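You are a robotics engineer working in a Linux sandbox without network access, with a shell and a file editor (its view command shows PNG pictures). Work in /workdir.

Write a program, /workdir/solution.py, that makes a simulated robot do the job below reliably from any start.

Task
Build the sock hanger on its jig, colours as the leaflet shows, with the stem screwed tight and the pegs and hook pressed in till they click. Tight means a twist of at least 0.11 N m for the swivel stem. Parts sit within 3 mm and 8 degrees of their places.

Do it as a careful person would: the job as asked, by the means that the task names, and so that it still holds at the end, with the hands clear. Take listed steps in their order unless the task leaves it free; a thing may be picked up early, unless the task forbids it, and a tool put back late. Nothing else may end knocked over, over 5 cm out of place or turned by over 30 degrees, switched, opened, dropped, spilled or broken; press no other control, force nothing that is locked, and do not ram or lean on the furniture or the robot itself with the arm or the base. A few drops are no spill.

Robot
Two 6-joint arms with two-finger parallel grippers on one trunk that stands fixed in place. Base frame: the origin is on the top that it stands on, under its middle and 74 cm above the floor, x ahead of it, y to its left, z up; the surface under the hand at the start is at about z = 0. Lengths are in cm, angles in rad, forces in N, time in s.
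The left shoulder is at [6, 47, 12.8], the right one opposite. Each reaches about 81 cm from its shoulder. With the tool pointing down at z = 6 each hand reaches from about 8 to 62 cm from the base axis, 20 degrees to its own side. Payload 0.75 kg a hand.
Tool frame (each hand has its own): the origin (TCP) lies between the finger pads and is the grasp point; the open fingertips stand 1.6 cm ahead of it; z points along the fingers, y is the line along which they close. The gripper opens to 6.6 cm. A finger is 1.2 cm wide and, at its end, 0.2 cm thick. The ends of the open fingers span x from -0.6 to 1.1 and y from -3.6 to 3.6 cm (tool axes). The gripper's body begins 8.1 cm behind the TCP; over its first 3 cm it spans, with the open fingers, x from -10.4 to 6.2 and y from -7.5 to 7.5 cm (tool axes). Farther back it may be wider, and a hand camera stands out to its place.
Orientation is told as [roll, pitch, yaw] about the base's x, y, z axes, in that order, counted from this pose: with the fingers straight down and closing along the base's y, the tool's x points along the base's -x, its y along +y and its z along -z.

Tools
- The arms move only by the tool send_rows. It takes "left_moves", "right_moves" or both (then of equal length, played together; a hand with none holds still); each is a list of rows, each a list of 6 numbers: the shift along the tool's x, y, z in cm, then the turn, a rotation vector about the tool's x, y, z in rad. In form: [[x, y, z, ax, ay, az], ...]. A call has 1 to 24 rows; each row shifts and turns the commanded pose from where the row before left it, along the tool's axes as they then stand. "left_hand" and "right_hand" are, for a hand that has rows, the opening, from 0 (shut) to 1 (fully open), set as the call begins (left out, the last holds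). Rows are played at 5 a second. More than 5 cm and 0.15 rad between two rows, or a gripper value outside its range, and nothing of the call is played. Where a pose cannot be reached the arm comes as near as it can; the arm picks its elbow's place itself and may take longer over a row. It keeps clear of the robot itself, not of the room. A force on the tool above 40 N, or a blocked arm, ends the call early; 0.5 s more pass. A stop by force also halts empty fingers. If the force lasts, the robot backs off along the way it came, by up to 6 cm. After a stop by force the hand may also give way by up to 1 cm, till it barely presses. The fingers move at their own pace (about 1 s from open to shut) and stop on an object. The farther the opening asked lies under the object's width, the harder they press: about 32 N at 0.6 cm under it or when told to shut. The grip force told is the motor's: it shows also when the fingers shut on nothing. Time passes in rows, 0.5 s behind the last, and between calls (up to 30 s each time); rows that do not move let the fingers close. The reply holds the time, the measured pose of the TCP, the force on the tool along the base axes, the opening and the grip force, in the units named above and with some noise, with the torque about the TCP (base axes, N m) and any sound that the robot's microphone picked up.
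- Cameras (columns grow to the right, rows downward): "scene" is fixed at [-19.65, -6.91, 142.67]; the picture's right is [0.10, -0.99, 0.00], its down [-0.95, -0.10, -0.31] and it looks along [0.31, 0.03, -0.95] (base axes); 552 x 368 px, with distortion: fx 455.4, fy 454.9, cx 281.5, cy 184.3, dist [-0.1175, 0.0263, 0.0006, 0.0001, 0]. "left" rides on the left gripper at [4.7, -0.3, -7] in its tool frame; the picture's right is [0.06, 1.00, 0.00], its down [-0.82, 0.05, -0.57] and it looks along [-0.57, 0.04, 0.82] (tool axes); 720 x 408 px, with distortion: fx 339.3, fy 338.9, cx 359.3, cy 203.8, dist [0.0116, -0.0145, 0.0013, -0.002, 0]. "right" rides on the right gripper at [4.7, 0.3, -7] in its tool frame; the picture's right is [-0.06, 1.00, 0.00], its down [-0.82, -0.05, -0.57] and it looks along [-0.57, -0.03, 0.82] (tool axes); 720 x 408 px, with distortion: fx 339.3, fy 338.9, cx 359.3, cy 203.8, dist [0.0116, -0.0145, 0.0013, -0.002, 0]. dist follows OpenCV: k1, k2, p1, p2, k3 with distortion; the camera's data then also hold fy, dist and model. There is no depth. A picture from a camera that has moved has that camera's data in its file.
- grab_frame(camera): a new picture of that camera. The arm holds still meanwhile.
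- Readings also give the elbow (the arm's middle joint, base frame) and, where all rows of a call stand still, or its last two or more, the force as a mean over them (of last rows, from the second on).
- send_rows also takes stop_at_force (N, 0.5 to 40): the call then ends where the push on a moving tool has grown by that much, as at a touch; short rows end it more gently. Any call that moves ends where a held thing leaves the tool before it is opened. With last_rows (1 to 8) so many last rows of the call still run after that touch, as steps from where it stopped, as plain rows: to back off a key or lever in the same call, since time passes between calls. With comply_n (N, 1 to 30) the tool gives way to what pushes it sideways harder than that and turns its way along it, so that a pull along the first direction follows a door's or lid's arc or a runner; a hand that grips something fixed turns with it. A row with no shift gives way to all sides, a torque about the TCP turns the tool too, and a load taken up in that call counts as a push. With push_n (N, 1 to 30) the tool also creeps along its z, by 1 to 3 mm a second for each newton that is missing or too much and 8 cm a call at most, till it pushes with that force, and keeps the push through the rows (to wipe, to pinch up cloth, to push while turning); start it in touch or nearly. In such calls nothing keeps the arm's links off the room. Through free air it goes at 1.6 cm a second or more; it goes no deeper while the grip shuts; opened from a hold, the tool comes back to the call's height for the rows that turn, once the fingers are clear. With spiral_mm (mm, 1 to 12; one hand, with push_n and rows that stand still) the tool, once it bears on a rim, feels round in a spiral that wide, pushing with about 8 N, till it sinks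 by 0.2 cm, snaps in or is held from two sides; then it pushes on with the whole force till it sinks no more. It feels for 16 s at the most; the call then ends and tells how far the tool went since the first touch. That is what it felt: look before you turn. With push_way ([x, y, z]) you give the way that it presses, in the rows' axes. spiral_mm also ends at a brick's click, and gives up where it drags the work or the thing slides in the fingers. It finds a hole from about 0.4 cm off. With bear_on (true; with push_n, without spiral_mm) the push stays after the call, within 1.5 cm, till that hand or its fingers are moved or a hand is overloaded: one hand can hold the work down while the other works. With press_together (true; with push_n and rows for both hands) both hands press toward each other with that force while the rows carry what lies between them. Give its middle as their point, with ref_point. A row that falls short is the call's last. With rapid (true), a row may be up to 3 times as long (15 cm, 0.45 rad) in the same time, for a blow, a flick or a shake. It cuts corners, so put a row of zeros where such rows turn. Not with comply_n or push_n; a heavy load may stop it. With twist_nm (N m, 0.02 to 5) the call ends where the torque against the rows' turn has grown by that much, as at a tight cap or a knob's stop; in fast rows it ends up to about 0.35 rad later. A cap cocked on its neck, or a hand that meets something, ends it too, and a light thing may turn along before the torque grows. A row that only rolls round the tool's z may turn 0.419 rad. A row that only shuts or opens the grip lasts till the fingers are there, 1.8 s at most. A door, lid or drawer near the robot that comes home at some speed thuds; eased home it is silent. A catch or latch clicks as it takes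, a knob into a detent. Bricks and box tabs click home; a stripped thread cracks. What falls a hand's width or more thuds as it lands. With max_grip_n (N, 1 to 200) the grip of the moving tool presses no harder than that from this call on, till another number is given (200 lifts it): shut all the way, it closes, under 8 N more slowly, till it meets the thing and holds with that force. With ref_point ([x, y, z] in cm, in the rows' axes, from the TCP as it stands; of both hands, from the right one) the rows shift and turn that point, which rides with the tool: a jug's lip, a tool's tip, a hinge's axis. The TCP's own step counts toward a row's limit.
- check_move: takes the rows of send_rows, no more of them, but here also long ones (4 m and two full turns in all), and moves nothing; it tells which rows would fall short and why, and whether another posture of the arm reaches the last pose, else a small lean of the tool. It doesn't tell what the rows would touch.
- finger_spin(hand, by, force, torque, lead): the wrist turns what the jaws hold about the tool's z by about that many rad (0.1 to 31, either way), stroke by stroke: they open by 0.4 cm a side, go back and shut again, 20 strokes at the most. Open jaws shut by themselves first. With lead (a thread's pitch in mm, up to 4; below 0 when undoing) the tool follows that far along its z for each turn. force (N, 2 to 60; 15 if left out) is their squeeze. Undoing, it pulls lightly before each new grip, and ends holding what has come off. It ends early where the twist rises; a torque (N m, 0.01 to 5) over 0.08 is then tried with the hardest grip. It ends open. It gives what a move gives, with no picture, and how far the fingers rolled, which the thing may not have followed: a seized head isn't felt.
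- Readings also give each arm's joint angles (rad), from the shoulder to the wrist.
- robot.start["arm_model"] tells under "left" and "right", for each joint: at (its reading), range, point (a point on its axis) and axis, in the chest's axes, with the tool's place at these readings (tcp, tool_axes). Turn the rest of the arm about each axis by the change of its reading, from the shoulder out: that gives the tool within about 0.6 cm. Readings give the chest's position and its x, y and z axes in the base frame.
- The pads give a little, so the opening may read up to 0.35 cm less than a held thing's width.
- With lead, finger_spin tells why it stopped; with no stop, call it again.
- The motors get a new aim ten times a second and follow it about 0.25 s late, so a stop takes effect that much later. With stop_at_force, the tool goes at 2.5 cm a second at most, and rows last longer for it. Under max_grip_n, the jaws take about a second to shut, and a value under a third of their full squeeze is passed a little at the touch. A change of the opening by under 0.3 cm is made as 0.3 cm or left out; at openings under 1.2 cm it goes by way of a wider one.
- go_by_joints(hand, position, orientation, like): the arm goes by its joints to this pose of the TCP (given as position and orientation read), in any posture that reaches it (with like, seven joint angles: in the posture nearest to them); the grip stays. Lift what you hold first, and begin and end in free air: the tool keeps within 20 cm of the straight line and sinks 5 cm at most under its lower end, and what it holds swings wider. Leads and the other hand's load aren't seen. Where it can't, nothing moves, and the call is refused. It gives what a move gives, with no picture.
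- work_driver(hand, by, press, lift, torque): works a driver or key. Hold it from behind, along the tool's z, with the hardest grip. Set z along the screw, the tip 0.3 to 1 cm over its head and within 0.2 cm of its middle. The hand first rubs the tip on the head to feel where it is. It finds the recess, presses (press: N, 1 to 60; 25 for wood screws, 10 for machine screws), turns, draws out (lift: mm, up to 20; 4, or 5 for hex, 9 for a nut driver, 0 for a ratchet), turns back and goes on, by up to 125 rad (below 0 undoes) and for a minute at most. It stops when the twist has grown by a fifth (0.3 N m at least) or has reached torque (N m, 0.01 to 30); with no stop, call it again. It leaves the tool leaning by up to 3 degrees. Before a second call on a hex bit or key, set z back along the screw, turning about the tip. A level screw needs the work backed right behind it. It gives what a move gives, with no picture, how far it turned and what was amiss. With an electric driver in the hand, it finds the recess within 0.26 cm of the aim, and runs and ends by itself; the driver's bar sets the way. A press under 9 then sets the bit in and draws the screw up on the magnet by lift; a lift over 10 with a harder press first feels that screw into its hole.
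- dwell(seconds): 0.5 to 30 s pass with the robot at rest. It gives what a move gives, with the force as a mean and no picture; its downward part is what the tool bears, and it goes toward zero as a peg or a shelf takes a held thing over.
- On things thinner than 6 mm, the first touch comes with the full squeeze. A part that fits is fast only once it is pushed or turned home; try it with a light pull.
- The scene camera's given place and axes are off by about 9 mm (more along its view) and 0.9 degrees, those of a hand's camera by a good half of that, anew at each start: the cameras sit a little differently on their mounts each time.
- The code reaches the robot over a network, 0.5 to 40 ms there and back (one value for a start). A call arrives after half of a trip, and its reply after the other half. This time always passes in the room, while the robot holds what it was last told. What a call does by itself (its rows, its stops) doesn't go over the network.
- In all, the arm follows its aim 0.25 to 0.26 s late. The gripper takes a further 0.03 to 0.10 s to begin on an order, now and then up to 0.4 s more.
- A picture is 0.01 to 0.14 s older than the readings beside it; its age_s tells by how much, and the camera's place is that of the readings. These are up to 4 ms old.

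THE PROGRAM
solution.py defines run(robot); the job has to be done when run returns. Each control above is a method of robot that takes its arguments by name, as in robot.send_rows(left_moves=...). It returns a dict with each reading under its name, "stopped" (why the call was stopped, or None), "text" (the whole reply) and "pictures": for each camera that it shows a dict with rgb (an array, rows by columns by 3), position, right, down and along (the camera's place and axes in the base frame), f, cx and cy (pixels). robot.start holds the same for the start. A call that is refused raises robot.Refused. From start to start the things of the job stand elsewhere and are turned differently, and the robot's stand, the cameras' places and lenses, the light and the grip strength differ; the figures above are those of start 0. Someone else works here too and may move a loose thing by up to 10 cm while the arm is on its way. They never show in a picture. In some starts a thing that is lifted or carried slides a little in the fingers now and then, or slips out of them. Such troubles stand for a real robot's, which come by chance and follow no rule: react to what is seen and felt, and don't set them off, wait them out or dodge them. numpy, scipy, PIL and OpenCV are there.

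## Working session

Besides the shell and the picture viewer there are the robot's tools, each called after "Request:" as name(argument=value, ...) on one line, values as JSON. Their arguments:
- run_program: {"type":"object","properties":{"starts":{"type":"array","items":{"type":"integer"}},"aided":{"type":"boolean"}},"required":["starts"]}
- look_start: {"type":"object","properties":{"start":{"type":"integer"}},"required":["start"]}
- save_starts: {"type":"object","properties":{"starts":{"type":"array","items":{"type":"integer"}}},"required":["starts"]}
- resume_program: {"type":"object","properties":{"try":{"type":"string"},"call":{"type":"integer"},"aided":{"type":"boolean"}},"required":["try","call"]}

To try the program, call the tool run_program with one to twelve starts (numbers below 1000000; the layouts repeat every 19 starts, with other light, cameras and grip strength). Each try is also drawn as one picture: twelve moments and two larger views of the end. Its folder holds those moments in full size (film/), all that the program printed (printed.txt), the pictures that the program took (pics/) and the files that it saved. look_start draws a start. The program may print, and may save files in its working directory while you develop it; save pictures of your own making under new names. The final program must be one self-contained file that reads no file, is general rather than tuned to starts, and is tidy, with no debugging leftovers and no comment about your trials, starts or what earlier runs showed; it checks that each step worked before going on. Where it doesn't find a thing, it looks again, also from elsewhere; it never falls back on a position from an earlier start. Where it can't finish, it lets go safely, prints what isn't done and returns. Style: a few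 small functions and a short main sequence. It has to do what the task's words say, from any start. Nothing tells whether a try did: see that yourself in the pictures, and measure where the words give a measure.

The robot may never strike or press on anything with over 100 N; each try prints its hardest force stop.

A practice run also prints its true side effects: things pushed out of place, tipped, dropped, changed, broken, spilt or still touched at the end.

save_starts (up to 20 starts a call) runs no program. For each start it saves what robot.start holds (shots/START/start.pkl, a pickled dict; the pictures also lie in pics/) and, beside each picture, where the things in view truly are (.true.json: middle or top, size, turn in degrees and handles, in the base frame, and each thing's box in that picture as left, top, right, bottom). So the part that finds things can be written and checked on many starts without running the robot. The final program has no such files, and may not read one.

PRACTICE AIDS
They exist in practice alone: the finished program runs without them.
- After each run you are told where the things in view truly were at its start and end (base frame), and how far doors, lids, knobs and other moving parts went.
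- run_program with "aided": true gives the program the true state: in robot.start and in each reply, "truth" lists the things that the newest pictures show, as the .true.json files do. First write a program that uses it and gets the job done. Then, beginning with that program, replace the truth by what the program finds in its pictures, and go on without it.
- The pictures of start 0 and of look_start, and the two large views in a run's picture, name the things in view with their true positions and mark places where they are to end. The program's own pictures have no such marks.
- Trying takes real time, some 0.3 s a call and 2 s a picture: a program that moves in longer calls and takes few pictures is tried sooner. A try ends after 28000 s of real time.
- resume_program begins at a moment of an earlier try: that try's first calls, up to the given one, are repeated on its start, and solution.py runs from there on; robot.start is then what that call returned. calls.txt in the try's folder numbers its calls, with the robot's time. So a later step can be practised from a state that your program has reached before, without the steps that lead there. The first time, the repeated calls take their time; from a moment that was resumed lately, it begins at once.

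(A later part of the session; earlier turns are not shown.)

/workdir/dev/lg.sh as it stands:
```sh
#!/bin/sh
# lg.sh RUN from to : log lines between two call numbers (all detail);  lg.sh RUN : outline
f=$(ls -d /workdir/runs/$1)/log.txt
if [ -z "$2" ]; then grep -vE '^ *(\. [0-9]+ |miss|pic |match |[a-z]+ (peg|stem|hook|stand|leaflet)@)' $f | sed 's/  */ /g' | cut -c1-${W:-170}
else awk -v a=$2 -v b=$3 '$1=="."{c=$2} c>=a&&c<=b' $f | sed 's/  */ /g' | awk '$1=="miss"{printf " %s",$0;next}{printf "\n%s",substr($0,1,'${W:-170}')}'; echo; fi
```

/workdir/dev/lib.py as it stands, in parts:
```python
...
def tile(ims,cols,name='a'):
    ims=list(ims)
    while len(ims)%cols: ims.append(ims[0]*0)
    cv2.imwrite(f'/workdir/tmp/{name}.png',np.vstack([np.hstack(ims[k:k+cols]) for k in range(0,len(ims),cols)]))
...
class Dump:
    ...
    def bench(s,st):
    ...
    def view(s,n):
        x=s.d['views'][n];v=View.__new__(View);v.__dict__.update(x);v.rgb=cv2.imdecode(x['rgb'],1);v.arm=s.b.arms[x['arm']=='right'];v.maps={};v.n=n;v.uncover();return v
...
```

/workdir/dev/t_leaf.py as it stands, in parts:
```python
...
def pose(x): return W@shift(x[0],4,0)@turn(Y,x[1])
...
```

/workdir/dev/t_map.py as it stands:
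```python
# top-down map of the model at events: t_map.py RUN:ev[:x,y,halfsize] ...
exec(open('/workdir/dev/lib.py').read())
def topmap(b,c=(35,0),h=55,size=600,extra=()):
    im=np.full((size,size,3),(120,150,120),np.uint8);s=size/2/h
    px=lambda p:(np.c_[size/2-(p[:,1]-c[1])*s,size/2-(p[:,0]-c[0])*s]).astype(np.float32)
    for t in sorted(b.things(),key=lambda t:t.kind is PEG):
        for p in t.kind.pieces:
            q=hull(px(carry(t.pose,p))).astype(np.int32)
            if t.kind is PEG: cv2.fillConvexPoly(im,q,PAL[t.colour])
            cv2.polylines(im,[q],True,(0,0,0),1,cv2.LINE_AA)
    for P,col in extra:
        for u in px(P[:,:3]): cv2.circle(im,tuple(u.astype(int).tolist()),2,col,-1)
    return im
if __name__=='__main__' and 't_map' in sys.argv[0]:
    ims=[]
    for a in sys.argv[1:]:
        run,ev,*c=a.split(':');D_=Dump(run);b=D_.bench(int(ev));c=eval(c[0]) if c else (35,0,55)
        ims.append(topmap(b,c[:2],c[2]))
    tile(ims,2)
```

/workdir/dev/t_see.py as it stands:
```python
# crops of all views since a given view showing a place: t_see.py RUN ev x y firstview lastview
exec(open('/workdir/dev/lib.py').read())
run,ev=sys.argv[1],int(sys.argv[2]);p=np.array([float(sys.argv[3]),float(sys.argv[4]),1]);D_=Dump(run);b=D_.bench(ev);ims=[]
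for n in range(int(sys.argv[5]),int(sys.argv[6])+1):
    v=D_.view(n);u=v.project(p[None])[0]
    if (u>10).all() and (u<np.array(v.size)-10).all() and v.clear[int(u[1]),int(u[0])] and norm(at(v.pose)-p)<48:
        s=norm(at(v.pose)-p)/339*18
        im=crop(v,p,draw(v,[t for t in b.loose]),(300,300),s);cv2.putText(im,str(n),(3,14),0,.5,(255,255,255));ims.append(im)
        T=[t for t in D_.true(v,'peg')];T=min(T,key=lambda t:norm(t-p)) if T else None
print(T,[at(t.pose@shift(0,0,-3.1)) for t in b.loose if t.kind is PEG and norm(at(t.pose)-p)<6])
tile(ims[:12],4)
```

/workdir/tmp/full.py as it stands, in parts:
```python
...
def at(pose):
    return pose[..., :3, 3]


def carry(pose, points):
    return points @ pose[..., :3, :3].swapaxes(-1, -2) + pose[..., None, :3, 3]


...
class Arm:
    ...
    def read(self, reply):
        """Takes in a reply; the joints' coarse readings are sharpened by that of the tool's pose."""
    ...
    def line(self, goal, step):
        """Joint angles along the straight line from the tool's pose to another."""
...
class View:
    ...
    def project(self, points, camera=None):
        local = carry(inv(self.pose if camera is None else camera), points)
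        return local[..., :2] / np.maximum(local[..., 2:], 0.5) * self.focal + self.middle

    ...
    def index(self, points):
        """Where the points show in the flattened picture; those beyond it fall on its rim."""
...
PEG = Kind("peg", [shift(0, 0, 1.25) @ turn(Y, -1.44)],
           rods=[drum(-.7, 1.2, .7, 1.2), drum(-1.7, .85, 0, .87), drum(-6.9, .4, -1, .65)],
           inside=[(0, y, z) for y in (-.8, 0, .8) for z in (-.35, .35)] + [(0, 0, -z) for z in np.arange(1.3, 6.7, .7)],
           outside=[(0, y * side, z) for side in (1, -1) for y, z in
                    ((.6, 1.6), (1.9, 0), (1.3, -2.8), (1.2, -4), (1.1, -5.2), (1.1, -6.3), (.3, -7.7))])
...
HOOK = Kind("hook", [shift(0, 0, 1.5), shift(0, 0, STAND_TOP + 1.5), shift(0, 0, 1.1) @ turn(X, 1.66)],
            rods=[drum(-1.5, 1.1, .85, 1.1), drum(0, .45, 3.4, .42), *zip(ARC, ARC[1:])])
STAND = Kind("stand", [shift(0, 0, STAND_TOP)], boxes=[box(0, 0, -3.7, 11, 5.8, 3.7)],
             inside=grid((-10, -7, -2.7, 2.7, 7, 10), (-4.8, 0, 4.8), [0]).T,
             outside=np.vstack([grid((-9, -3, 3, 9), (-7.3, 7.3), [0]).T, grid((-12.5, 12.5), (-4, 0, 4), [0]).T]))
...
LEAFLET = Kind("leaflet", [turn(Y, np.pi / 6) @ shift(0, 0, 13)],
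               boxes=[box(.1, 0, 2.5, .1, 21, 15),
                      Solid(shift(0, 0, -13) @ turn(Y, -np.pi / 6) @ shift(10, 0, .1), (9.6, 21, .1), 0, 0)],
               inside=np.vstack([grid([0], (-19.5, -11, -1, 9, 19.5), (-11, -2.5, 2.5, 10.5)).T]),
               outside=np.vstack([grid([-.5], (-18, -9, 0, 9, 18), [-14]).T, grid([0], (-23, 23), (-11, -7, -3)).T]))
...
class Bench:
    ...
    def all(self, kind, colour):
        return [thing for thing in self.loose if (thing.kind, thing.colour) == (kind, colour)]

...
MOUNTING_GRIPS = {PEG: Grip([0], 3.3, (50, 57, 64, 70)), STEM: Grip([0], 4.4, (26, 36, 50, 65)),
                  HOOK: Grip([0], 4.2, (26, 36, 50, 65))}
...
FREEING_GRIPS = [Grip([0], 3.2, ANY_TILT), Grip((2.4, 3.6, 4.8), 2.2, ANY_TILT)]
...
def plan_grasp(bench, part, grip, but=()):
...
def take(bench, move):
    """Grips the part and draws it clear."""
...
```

View /workdir/tmp/b.png

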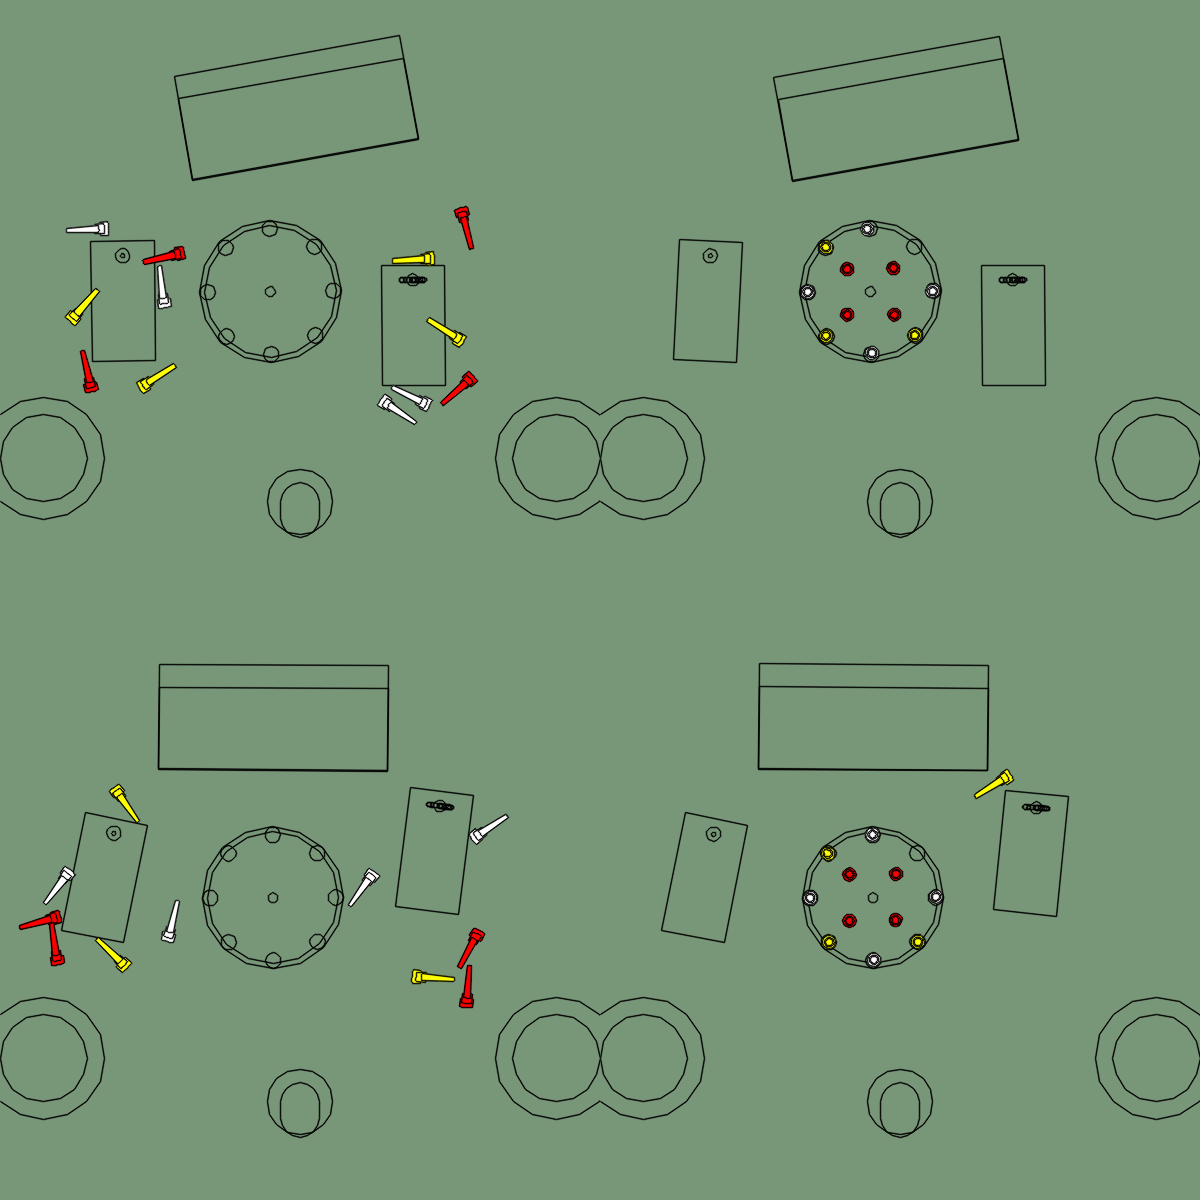

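```bash
cd /workdir; sh dev/lg.sh 040_start35 | awk '/call 700 /{p=1} /call 790 /{p=0} p' | cut -c1-230; cat > tmp/t2.py <<'E'
exec(open('/workdir/dev/t_map.py').read())
D_=Dump('040_start35')
evs=[k for k,e in enumerate(D_.ev) if e['name']=='plan_pick' and e['call']>=700]
for ev in (evs[1],evs[3],evs[5]):
    b=D_.bench(ev);p=b.all(PEG,'yellow')[0];print(ev,at(p.pose),p.pose[:3,2]);L=list(b.loose)
    for rm in ((),(HOOK,),(LEAFLET,),(HOOK,STAND),(HOOK,STAND,LEAFLET)):
        b.loose=[t for t in L if t.kind not in rm]
        M=[plan_grasp(b,p,g) for g in [MOUNTING_GRIPS[PEG],*FREEING_GRIPS]]
        print('  ',[k.name for k in rm],['%.2f/%.2f'%(m.room,m.score) if m else None for m in M])
E
OMP_NUM_THREADS=1 python tmp/t2.py
```

```text
> mount yellow peg(8.1,-8.1) call 700 ev 198
 > fetch peg yellow call 700 ev 199
 > plan_pick [yellow peg@[ 56.86 -24.33 1.25][0.18 0.98 0.13]] call 700 ev 200
 < plan_pick [push Move(right room 0.11 score -1.97 w0 to [ 57.57 -31.81 11.65] z[-0.14 0.2 -0.97] q[0.12 0.73 0.84 0.3 1.67 1.91] yellow peg@[ 56.86 -24.33 1.25][0.18 0.
 > check view133 call 703 ev 201
 < check [0, 0, 1] cpu 0.1
 > plan_pick [yellow peg@[ 56.86 -24.33 1.25][0.18 0.98 0.13]] call 703 ev 202
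 < plan_pick [push Move(right room 0.11 score -1.91 w0 to [ 57.57 -31.81 11.65] z[-0.14 0.2 -0.97] q[0.12 0.73 0.84 0.3 1.67 1.91] yellow peg@[ 56.86 -24.33 1.25][0.18 0.
 > push Move(right room 0.11 score -1.91 w0 to [ 57.57 -31.81 11.65] z[-0.14 0.2 -0.97] q[0.12 0.73 0.84 0.3 1.67 1.91] yellow peg@[ 56.86 -24.33 1.25][0.18 0.98 0.13]) c
 > check view134 call 718 ev 204
 < check [0, 0, 1] cpu 0.4
 > check view135 call 718 ev 205
 < check [0, 0, 1] cpu 0.6
 > plan_pick [yellow peg@[ 56.98 -22.23 1.25][0.17 0.98 0.13]] call 718 ev 206
 < plan_pick [push Move(right room -0.17 score -2.28 w0 to [ 57.7 -29.7 11.65] z[-0.14 0.2 -0.97] q[0.16 0.76 0.79 0.31 1.68 1.96] yellow peg@[ 56.98 -22.23 1.25][0.17 0.
 > check view136 call 720 ev 207
 < check [0, 0, 1] cpu 0.1
 > plan_pick [yellow peg@[ 56.98 -22.23 1.25][0.17 0.98 0.13]] call 720 ev 208
 < plan_pick [push Move(right room -0.17 score -2.27 w0 to [ 57.7 -29.7 11.65] z[-0.14 0.2 -0.97] q[0.16 0.76 0.79 0.31 1.68 1.96] yellow peg@[ 56.98 -22.23 1.25][0.17 0.
 > push Move(right room -0.17 score -2.27 w0 to [ 57.7 -29.7 11.65] z[-0.14 0.2 -0.97] q[0.16 0.76 0.79 0.31 1.68 1.96] yellow peg@[ 56.98 -22.23 1.25][0.17 0.98 0.13]) c
 > check view137 call 736 ev 210
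 !! check Trouble('the blue hook is not where it was')
 !! push Trouble('the blue hook is not where it was')
 !! fetch Trouble('the blue hook is not where it was')
!! mount Trouble('the blue hook is not where it was')
> clear_hands call 736 ev 211
> mount yellow peg(8.1,-8.1) call 739 ev 212
 > inspect yellow peg(8.1,-8.1) call 739 ev 213
 < inspect EMPTY cpu 0.6
 > survey call 744 ev 214
 > find_things [view141 view142 view143 view144 view145] call 788 ev 215
 < find_things 0 cpu 2.6
 < survey 
 > fetch peg yellow call 788 ev 216
 > plan_pick [yellow peg@[ 57.07 -19.44 1.25][0.18 0.97 0.13]] call 788 ev 217
 !! plan_pick Trouble('the part cannot be reached')
 !! fetch Trouble('the part cannot be reached')
!! mount Trouble('the part cannot be reached')
> clear_hands call 788 ev 218
202 [ 56.86 -24.33   1.25] [0.18 0.98 0.13]
   [] ['-0.72/-1.42', '-0.71/-0.61', '-0.69/-0.74']
   ['hook'] ['-0.72/-1.42', '-0.71/-0.61', '-0.69/-0.74']
   ['leaflet'] ['-0.72/-1.42', '-0.71/-0.61', '-0.69/-0.74']
   ['hook', 'stand'] ['0.80/0.09', '0.80/0.90', '0.80/0.75']
   ['hook', 'stand', 'leaflet'] ['0.80/0.09', '0.80/0.90', '0.80/0.75']
208 [ 56.98 -22.23   1.25] [0.17 0.98 0.13]
   [] [None, '-0.71/-0.64', '-0.72/-0.77']
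   ['hook'] [None, '-0.71/-0.64', '-0.72/-0.77']
   ['leaflet'] [None, '-0.71/-0.64', '-0.72/-0.77']
   ['hook', 'stand'] [None, '0.80/0.87', '0.80/0.75']
   ['hook', 'stand', 'leaflet'] [None, '0.80/0.87', '0.80/0.75']
224 [ 57.1  -19.45   1.25] [0.17 0.98 0.13]
   [] [None, '-0.81/-0.82', '-0.71/-0.84']
   ['hook'] [None, '-0.71/-0.72', '-0.72/-0.81']
   ['leaflet'] [None, '-0.81/-0.82', '-0.71/-0.84']
   ['hook', 'stand'] [None, '0.80/0.79', '0.80/0.71']
   ['hook', 'stand', 'leaflet'] [None, '0.80/0.79', '0.80/0.71']
```

```bash
cd /workdir; cat > tmp/t2.py <<'E'
exec(open('/workdir/dev/t_map.py').read())
ims=[]
for run in ('040_start34','040_start36'):
    D_=Dump(run);b=D_.bench(5 if '34' in run else 4)
    for st in b.all(STAND,'wood'):
        x,y=np.meshgrid(np.arange(-13,13,.04),np.arange(7,-7,-.04));P=carry(st.pose,np.stack([x,y,0*x],-1).reshape(-1,3))
        V=[D_.view(n) for n in range(23,37)];v=max(V,key=lambda v:np.take(v.clear,v.index(P[::50])).mean()-.01*norm(at(v.pose-st.pose)[:2]))
        u=v.project(P).reshape(*x.shape,2).astype(np.float32);im=cv2.remap(v.rgb[...,::-1].copy(),u[...,0],u[...,1],cv2.INTER_CUBIC)
        for k in range(-12,13,2): cv2.line(im,(int((k+13)*25),0),(int((k+13)*25),350),(255,0,0) if k else (0,0,255),1)
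        for k in range(-6,7,2): cv2.line(im,(0,int((7-k)*25)),(650,int((7-k)*25)),(255,0,0) if k else (0,0,255),1)
        ims.append(im)
tile(ims,2)
E
OMP_NUM_THREADS=1 python tmp/t2.py; cp tmp/a.png tmp/b.png; OMP_NUM_THREADS=1 python dev/t_see.py 040_start36 260 34.6 40.3 210 260
```

```text
[34.47 40.29  1.  ] []
```

View /workdir/tmp/b.png

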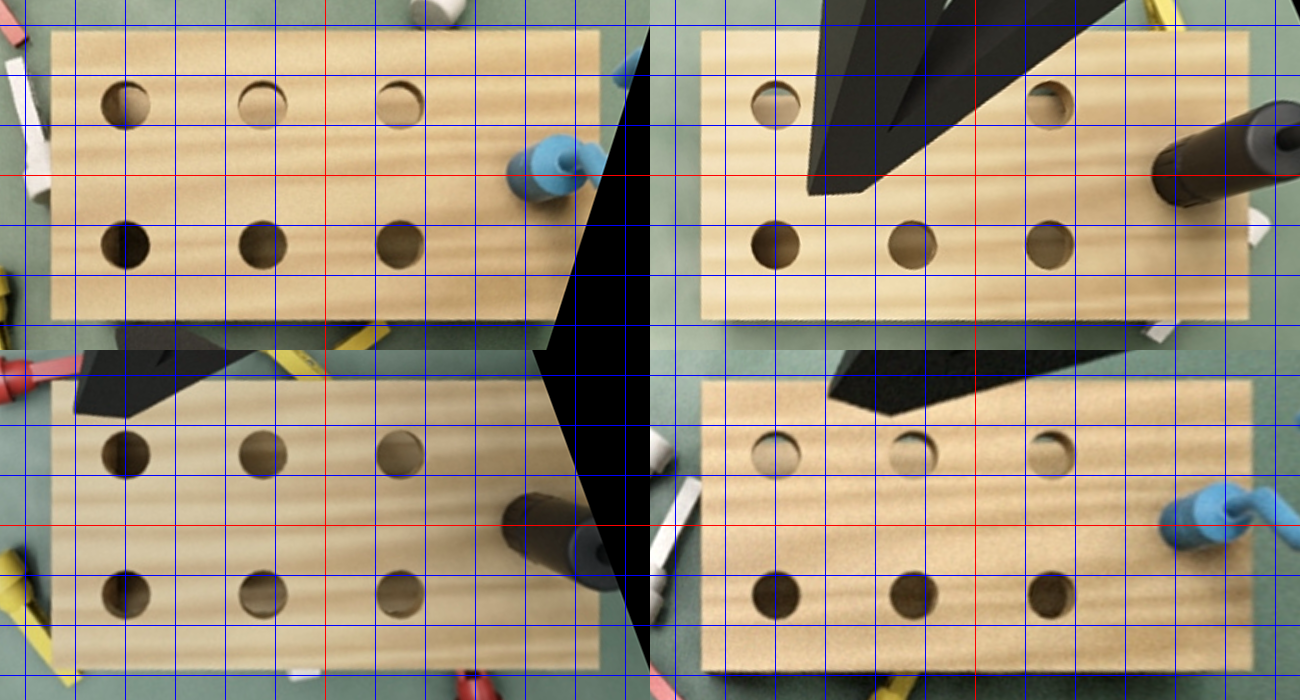

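View /workdir/tmp/a.png

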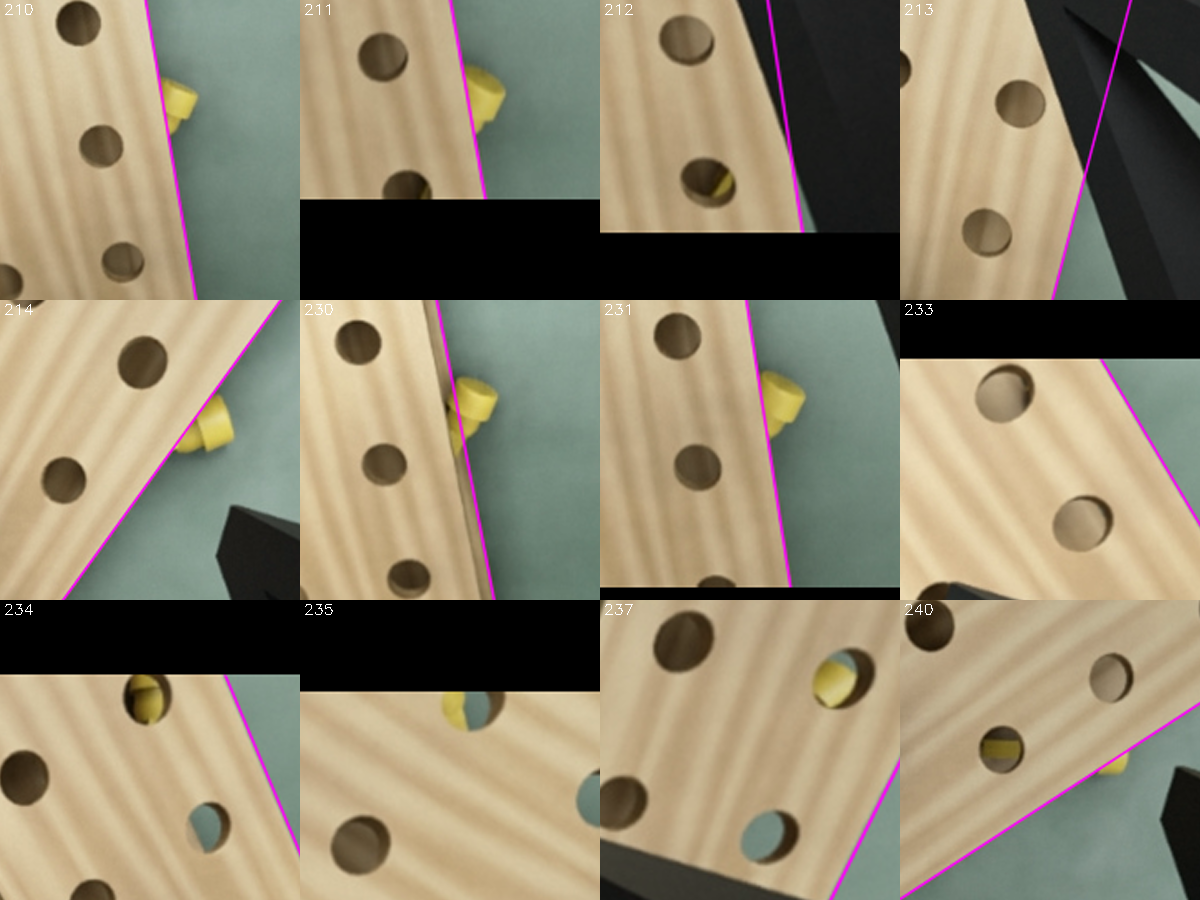

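```bash
cd /workdir
f(){ sh dev/lg.sh $1 | awk -v a="call $2 " -v b="call $3 " 'index($0,a){p=1} index($0,b){p=0} p' | grep -E "< plan_pick|check \[|!!" | sed 's/< plan_pick//; s/Move//'| cut -c1-250; }; export W=300; f 040_start32 250 269; echo; f 040_start32 330 396;echo; f 040_start36 401 418; echo; f 040_start38 719 736
```

```text
  [push (right room 0.80 score 0.97 w0 to [ 43.99 -39.4 10.96] z[ 0.35 0.26 -0.9 ] q[ 0.17 -0.2 2.28 0.24 0.67 0.07] red peg@[ 45.33 -35.99 1.25][-0.73 -0.67 0.13])] TRUE-EST [-0.21 0.01 -0.05] tilt 82/83 cpu 5.0
 < check [1, 4, 4] cpu 0.2
  [push (right room 0.80 score 0.91 w0 to [ 46.04 -39.54 10.96] z[ 0.2 0.39 -0.9 ] q[-0.02 -0.04 2.1 0.42 0.93 -0.64] red peg@[ 45.36 -36. 1.25][-0.75 -0.65 0.13])] TRUE-EST [-0.31 0.08 -0.05] tilt 82/83 cpu 5.8
 < check [1, 4, 4] cpu 0.3
  [push (right room 0.80 score 0.99 w0 to [ 44.09 -39.4 10.96] z[ 0.35 0.26 -0.9 ] q[ 0.17 -0.2 2.27 0.25 0.67 0.06] red peg@[ 45.41 -35.98 1.25][-0.73 -0.67 0.13])] TRUE-EST [-0.28 -0.02 -0.05] tilt 82/83 cpu 4.3
 < check [1, 4, 4] cpu 0.2
  [push (right room 0.80 score 0.90 w0 to [ 46.12 -39.56 10.96] z[ 0.2 0.39 -0.9 ] q[-0.02 -0.03 2.09 0.42 0.93 -0.65] red peg@[ 45.42 -36.03 1.25][-0.75 -0.65 0.13])] TRUE-EST [-0.36 0.09 -0.05] tilt 82/83 cpu 6.1
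 < check [1, 4, 4] cpu 0.3
  [push (right room 0.80 score 0.99 w0 to [ 44.14 -39.29 10.96] z[ 0.35 0.26 -0.9 ] q[ 0.17 -0.2 2.27 0.25 0.67 0.06] red peg@[ 45.45 -35.88 1.25][-0.73 -0.68 0.13])] TRUE-EST [-0.32 -0.13 -0.05] tilt 82/83 cpu 4.6
 < check [1, 4, 4] cpu 0.2
  [push (right room 0.80 score 0.90 w0 to [ 46.09 -39.55 10.96] z[ 0.2 0.39 -0.9 ] q[-0.02 -0.03 2.09 0.42 0.93 -0.65] red peg@[ 45.4 -36.01 1.25][-0.75 -0.65 0.13])] TRUE-EST [-0.34 0.09 -0.05] tilt 82/83 cpu 6.2
 < check [1, 4, 4] cpu 0.3
  [push (right room 0.80 score 0.98 w0 to [ 44.18 -39.29 10.96] z[ 0.35 0.26 -0.9 ] q[ 0.17 -0.19 2.27 0.25 0.67 0.06] red peg@[ 45.48 -35.86 1.25][-0.72 -0.68 0.13])] TRUE-EST [-0.35 -0.15 -0.05] tilt 82/83 cpu 4.6
 < check [1, 4, 4] cpu 0.2
 !! fetch Trouble('the looks at the red peg do not agree')
!! mount Trouble('the looks at the red peg do not agree')

  [free (right room 0.41 score 0.07 w2.2 to [ 47.94 -34.56 2.13] z[-0.3 -0.04 -0.95] q[ 0.3 0.65 1.01 -0.04 1.77 2.67] red peg@[ 45.95 -36.05 1.25][-0.74 -0.66 0.13])] TRUE-EST [-0.26 -0.01 0.05] tilt 82/83 cpu 0.2
 < check [1, 4, 4] cpu 0.2
  [push (right room 0.80 score 0.98 w0 to [ 49.61 -38.01 11.64] z[-0.09 0.23 -0.97] q[0.11 0.22 1.68 0.16 1.29 1.21] red peg@[ 45.87 -36.13 1.25][-0.72 -0.68 0.13])] TRUE-EST [-0.13 -0. 0.05] tilt 82/83 cpu 5.0
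 < check [1, 4, 4] cpu 0.2
  [free (right room 0.47 score 0.18 w2.2 to [ 48. -34.6 2.13] z[-0.3 -0.04 -0.95] q[ 0.3 0.65 1. -0.05 1.77 2.66] red peg@[ 46.03 -36.12 1.25][-0.73 -0.67 0.13])] TRUE-EST [-0.32 0.03 0.05] tilt 82/83 cpu 0.2
 < check [1, 4, 4] cpu 0.2
  [push (right room 0.80 score 0.98 w0 to [ 49.55 -38.03 11.64] z[-0.09 0.23 -0.97] q[0.11 0.22 1.68 0.16 1.29 1.21] red peg@[ 45.82 -36.14 1.25][-0.72 -0.68 0.13])] TRUE-EST [-0.09 0.02 0.05] tilt 82/83 cpu 4.6
 < check [1, 4, 4] cpu 0.2
  [free (right room 0.48 score 0.19 w2.2 to [ 48. -34.65 2.13] z[-0.3 -0.04 -0.95] q[ 0.3 0.65 1. -0.05 1.77 2.66] red peg@[ 46.02 -36.17 1.25][-0.73 -0.67 0.13])] TRUE-EST [-0.31 0.08 0.05] tilt 82/83 cpu 0.2
 < check [1, 4, 4] cpu 0.2
  [push (right room 0.80 score 0.98 w0 to [ 49.59 -37.99 11.64] z[-0.09 0.23 -0.97] q[0.11 0.22 1.68 0.16 1.29 1.21] red peg@[ 45.85 -36.12 1.25][-0.72 -0.68 0.13])] TRUE-EST [-0.1 -0.01 0.05] tilt 82/83 cpu 4.7
 < check [1, 4, 4] cpu 0.2
  [free (right room 0.46 score 0.17 w2.2 to [ 47.99 -34.62 2.13] z[-0.3 -0.04 -0.95] q[ 0.3 0.65 1. -0.04 1.77 2.67] red peg@[ 46.01 -36.13 1.25][-0.73 -0.67 0.13])] TRUE-EST [-0.31 0.04 0.05] tilt 82/83 cpu 0.2
 < check [1, 4, 4] cpu 0.2
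 !! fetch Trouble('the looks at the red peg do not agree')
!! mount Trouble('the looks at the red peg do not agree')

  [push (left room 0.80 score 0.79 w0 to [53.16 43.09 11.65] z[-0.18 -0.17 -0.97] q[ 0.02 0.37 1.46 0.18 1.5 -0.07] white peg@[48.08 35.95 1.25][ 0.05 -0.99 0.13])] TRUE-EST [-0.05 -0.08 -0.05] tilt 82/83 cpu 21.4
 < check [0, 2, 4] cpu 0.2
  [free (left room 0.61 score 0.10 w3.2 to [48.8 35.81 2.38] z[-0.34 -0.02 -0.94] q[ 0.21 0.7 0.91 0.1 1.86 -1.31] white peg@[48.38 35.98 1.25][ 0.12 -0.98 0.13])] TRUE-EST [-0.13 -0.09 -0.05] tilt 82/83 cpu 0.3
 < check [0, 2, 4] cpu 0.3
  [push (left room 0.80 score 0.77 w0 to [52.66 43.24 11.65] z[-0.17 -0.18 -0.97] q[ 0.02 0.35 1.49 0.2 1.47 -0.02] white peg@[48.01 35.81 1.25][ 0.1 -0.99 0.13])] TRUE-EST [ 0.2 0.07 -0.05] tilt 82/83 cpu 21.6
 < check [0, 2, 4] cpu 0.2
  [free (left room 0.60 score 0.09 w3.2 to [48.82 35.83 2.38] z[-0.34 -0.03 -0.94] q[ 0.2 0.7 0.91 0.11 1.86 -1.31] white peg@[48.39 36. 1.25][ 0.13 -0.98 0.13])] TRUE-EST [-0.11 -0.11 -0.05] tilt 82/83 cpu 0.3
 < check [0, 2, 4] cpu 0.3
  [push (left room 0.80 score 0.77 w0 to [52.67 43.22 11.65] z[-0.17 -0.18 -0.97] q[ 0.02 0.35 1.49 0.2 1.47 -0.01] white peg@[48.02 35.79 1.25][ 0.1 -0.99 0.13])] TRUE-EST [ 0.19 0.09 -0.05] tilt 82/83 cpu 20.8
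 < check [0, 2, 4] cpu 0.2
  [free (left room 0.61 score 0.10 w3.2 to [48.87 35.81 2.38] z[-0.34 -0.03 -0.94] q[ 0.2 0.7 0.91 0.11 1.86 -1.3 ] white peg@[48.44 35.98 1.25][ 0.13 -0.98 0.13])] TRUE-EST [-0.15 -0.08 -0.05] tilt 82/83 cpu 0.3
 < check [0, 2, 4] cpu 0.3
  [push (left room 0.80 score 0.77 w0 to [52.66 43.25 11.65] z[-0.17 -0.18 -0.97] q[ 0.02 0.35 1.49 0.2 1.47 -0.01] white peg@[48.04 35.79 1.25][ 0.11 -0.99 0.13])] TRUE-EST [ 0.18 0.09 -0.05] tilt 82/83 cpu 21.1
 < check [0, 2, 4] cpu 0.2
 !! fetch Trouble('the looks at the white peg do not agree')
!! mount Trouble('the looks at the white peg do not agree')

  [push (right room 0.04 score -0.24 w0 to [ 29.9 -16.04 11.68] z[ 0.15 -0.2 -0.97] q[ 1.16 0.17 1.76 -0.24 1.32 0.26] yellow peg@[ 28.95 -18.13 1.25][-0.73 -0.68 0.13])] TRUE-EST [-0.1 -0.06 0.05] tilt 84/83 cpu 7.6
 < check [0, 0, 1] cpu 0.2
  [push (right room 0.80 score 0.76 w0 to [ 28.87 -23.05 17.9 ] z[ 0.05 -0. -1. ] q[ 0.91 -0.02 1.76 -0.06 1.34 0.87] wood stand@[ 29.17 -26.67 7.4 ][0. 0. 1.])] TRUE-EST [-0.05 -0.11 -0. ] tilt 0/0 cpu 8.9
 < check [0, 0, 1] cpu 0.3
  [push (right room 0.41 score -0.27 w0 to [ 27.94 -15.59 11.68] z[ 0.14 -0.21 -0.97] q[ 1.16 0.18 1.74 -0.24 1.34 0.3 ] yellow peg@[ 28.86 -18.01 1.25][-0.75 -0.64 0.13])] TRUE-EST [-0.1 -0.08 0.05] tilt 84/83 cpu 7.7
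 < check [0, 0, 1] cpu 0.2
  [push (right room 0.80 score 0.76 w0 to [ 28.81 -23.11 17.9 ] z[ 0.05 -0. -1. ] q[ 0.91 -0.02 1.77 -0.06 1.34 0.86] wood stand@[ 29.12 -26.74 7.4 ][0. 0. 1.])] TRUE-EST [-0. -0.04 -0. ] tilt 0/0 cpu 9.1
 < check [0, 0, 1] cpu 0.3
  [push (right room 0.41 score -0.27 w0 to [ 27.92 -15.61 11.68] z[ 0.14 -0.21 -0.97] q[ 1.16 0.18 1.74 -0.24 1.34 0.3 ] yellow peg@[ 28.85 -18.03 1.25][-0.75 -0.64 0.13])] TRUE-EST [-0.08 -0.06 0.05] tilt 84/83 cpu 7.5
 < check [0, 0, 1] cpu 0.2
  [push (right room 0.80 score 0.76 w0 to [ 28.78 -23.09 17.9 ] z[ 0.05 -0. -1. ] q[ 0.91 -0.02 1.77 -0.06 1.34 0.86] wood stand@[ 29.09 -26.72 7.4 ][0. 0. 1.])] TRUE-EST [ 0.03 -0.06 -0. ] tilt 0/0 cpu 8.8
 < check [0, 0, 1] cpu 0.2
  [push (right room 0.41 score -0.25 w0 to [ 27.94 -15.63 11.68] z[ 0.14 -0.21 -0.97] q[ 1.16 0.18 1.74 -0.24 1.34 0.3 ] yellow peg@[ 28.87 -18.05 1.25][-0.75 -0.64 0.13])] TRUE-EST [-0.1 -0.04 0.05] tilt 84/83 cpu 6.7
 < check [0, 0, 1] cpu 0.3
 !! fetch Trouble('the looks at the yellow peg do not agree')
!! mount Trouble('the looks at the yellow peg do not agree')
```

```bash
cd /workdir; export W=230; sh dev/lg.sh 040_start32 321 328; sh dev/lg.sh 040_start33 636 643; cat dev/t_moved.py; OMP_NUM_THREADS=1 python dev/t_moved.py 040_start3[1-8] 2>&1 | head -30;  OMP_NUM_THREADS=1 python dev/t_moved.py 040_start31 040_start32 040_start33 040_start35 040_start36 040_start37 040_start38 040_start46 040_start49 | cut -c1-200 | head -50
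```

```text
 . 321 624.1 r 11 [ 41.93 -40.43 10.97] F [0.7, 0.4, -0.4] Tz -0.04 w 0.0 26.0 q [ 0.42 1.1 -1.7 ] 
 > push Move(right room 0.77 score 0.95 w0 to [ 47.27 -41.16 10.98] z[ 0.06 0.43 -0.9 ] q[-0.02 0.07 1.96 0.42 1.09 -1.71] red peg@[ 45.4 -35.97 1.25][-0.72 -0.68 0.13]) call 321 ev 83
 . 322 626.6 r 7 [ 42.3 -38.93 7.86] F [-0.3, -0.2, 1.0] Tz -0.07 w 0.0 25.9 q [ 0.44 0.99 -1.73]   miss [-0.04 -0.04 0.03]
 . 323 628.4 r 6 [ 42.53 -37.9 5.72] F [0.0, 0.4, 2.1] Tz 0.0 w 0.0 25.7 q [ 0.47 0.91 -1.75]   miss [ 0.03 -0.08 0.15]
 . 324 630.0 r 5 [ 42.72 -36.94 3.83] F [0.7, 0.4, 2.0] Tz 0.03 w 0.0 25.7 q [ 0.5 0.85 -1.76]   miss [0.1 0.02 0.05]
 . 325 631.5 r 5 [ 42.77 -36.1 2.02] F [1.2, -0.2, 2.4] Tz 0.02 w 0.0 26.0 q [ 0.53 0.8 -1.78]   miss [ 0.02 -0. 0.04]
 . 326 633.7 r 7 [ 44.05 -36.06 1.94] F [3.4, 0.1, 1.6] Tz 0.05 w 0.0 26.1 q [ 0.51 0.85 -1.77] STOP stopped in row 7 (right hand): the force on the tool changed by as much as was asked; the commanded pose now lies on the row's li  miss [-0.89 0.36 -0.04]
 . 327 635.9 r 8 [ 43.42 -40.44 11.05] F [0.9, 1.3, -2.6] Tz -0.01 w 0.0 25.5 q [ 0.41 1.12 -1.71]   miss [-0.23 -0.02 0.12]
 !! push Stopped("stopped in row 7 (right hand): the force on the tool changed by as much as was asked; the commanded pose now lies on the row's line, as far along as the tool got")
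 !! fetch Stopped("stopped in row 7 (right hand): the force on the tool changed by as much as was asked; the commanded pose now lies on the row's line, as far along as the tool got")
!! mount Stopped("stopped in row 7 (right hand): the force on the tool changed by as much as was asked; the commanded pose now lies on the row's line, as far along as the tool got")
> clear_hands call 327 ev 84
 . 328 go_by_joints

 . 636 1207.7 r 2 [ 13.73 -23.54 10.74] F [1.5, -2.7, -0.4] Tz 0.06 w 0.0 19.1 q [-0.54 1.11 -1.4 ] 
 > push Move(right room 0.80 score 0.85 w0 to [ 13.26 -18.5 10.81] z[ 0.43 0.04 -0.9 ] q[ 1.61 -0.3 2.38 -0.54 1.11 -1.4 ] yellow peg@[ 18.73 -20.99 1.25][ 0.09 -0.99 0.13]) call 636 ev 192
 . 637 1210.0 r 7 [ 15.18 -23.43 7.64] F [0.2, 0.6, 1.8] Tz -0.02 w 0.0 19.6 q [-0.59 0.97 -1.38]   miss [-0.04 -0.02 -0.01]
 . 638 1211.8 r 6 [ 16.34 -23.26 5.44] F [-1.1, -0.2, 1.4] Tz -0.01 w 0.0 19.0 q [-0.63 0.87 -1.36]   miss [0.04 0.06 0.03]
 . 639 1213.3 r 5 [ 17.04 -23.21 3.57] F [-0.2, 0.3, 1.4] Tz -0.03 w 0.0 20.4 q [-0.68 0.79 -1.31]   miss [-0.13 0.02 -0.03]
 . 640 1214.9 r 5 [ 17.98 -23.16 1.77] F [-0.6, -0.2, 1.6] Tz 0.01 w 0.0 19.6 q [-0.74 0.71 -1.26]   miss [-0.06 0. -0.03]
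 . 641 1216.3 r 7 [ 17.96 -23.18 1.63] F [0.1, 1.2, 0.9] Tz -0.11 w 0.0 20.1 q [-0.73 0.72 -1.27] STOP stopped in row 4 (right hand): the force on the tool changed by as much as was asked; the commanded pose now lies on the row's   miss [ 0.11 -2.07 -0.17]
 . 642 1218.4 r 8 [ 13.97 -23.49 10.94] F [0.2, -0.3, -2.2] Tz -0.01 w 0.0 19.8 q [-0.54 1.11 -1.39]   miss [ 0.3 -0.06 0.28]
 !! push Stopped("stopped in row 4 (right hand): the force on the tool changed by as much as was asked; the commanded pose now lies on the row's line, as far along as the tool got")
 !! fetch Stopped("stopped in row 4 (right hand): the force on the tool changed by as much as was asked; the commanded pose now lies on the row's line, as far along as the tool got")
!! mount Stopped("stopped in row 4 (right hand): the force on the tool changed by as much as was asked; the commanded pose now lies on the row's line, as far along as the tool got")
> clear_hands call 642 ev 193
 . 643 go_by_joints
# when did things move (aided runs): t_moved.py RUN..
exec(open('/workdir/dev/lib.py').read())
for run in sys.argv[1:]:
    d=pickle.load(open(f'/workdir/runs/{run}/dump.pkl','rb'));last={};print('==',run)
    for n,v in enumerate(d['views']):
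        for t in v['truth']:
            if t['name'] in('hanging peg',): continue
            k=(t['name'],t['centre'][1]>t.get('mid',0) if 'stand' in t['name'] else 0);c=np.array(t['centre'])
            if k in last and norm(last[k][0]-c)>.25 and (c[2]<11 or 'swivel' not in t['name']) : print('  ',t['name'],last[k][0],'->',c,'calls',last[k][1],v['call'])
            last[k]=(c,v['call'])
Traceback (most recent call last):
  File "/workdir/dev/t_moved.py", line 4, in <module>
    d=pickle.load(open(f'/workdir/runs/{run}/dump.pkl','rb'));last={};print('==',run)
                  ~~~~^^^^^^^^^^^^^^^^^^^^^^^^^^^^^^^^^^^^^^
FileNotFoundError: [Errno 2] No such file or directory: '/workdir/runs/040_start3[1-8]/dump.pkl'
== 040_start31
== 040_start32
== 040_start33
   peg stand [ 31.6 -21.    4.3] -> [ 31.6 -20.5   4.3] calls 390 431
== 040_start35
   peg stand [ 44.3 -24.6   4.3] -> [ 44.  -24.    4.3] calls 720 734
== 040_start36
   swivel stem [42.8 32.  10.5] -> [42.8 34.3 10.5] calls 591 602
   peg stand [34.5 32.   4.3] -> [34.6 34.8  4.3] calls 591 602
== 040_start37
   swivel stem [42.6 18.5 10.5] -> [42.9 20.8 10.5] calls 621 632
   peg stand [34.3 19.1  4.3] -> [34.7 21.7  4.3] calls 621 632
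== 040_start38
   swivel stem [38.7 28.  10.5] -> [38.5 28.2 10.5] calls 376 390
   peg stand [ 29.5 -26.9   4.3] -> [ 29.6 -29.6   4.3] calls 787 800
== 040_start46
   peg stand [ 45.6 -17.2   4.3] -> [ 46.3 -19.8   4.3] calls 635 647
== 040_start49
   swivel stem [39.5 32.3 10.5] -> [39.4 32.  10.5] calls 373 384
   peg stand [31.2 32.8  4.3] -> [31.1 32.3  4.3] calls 373 384
```

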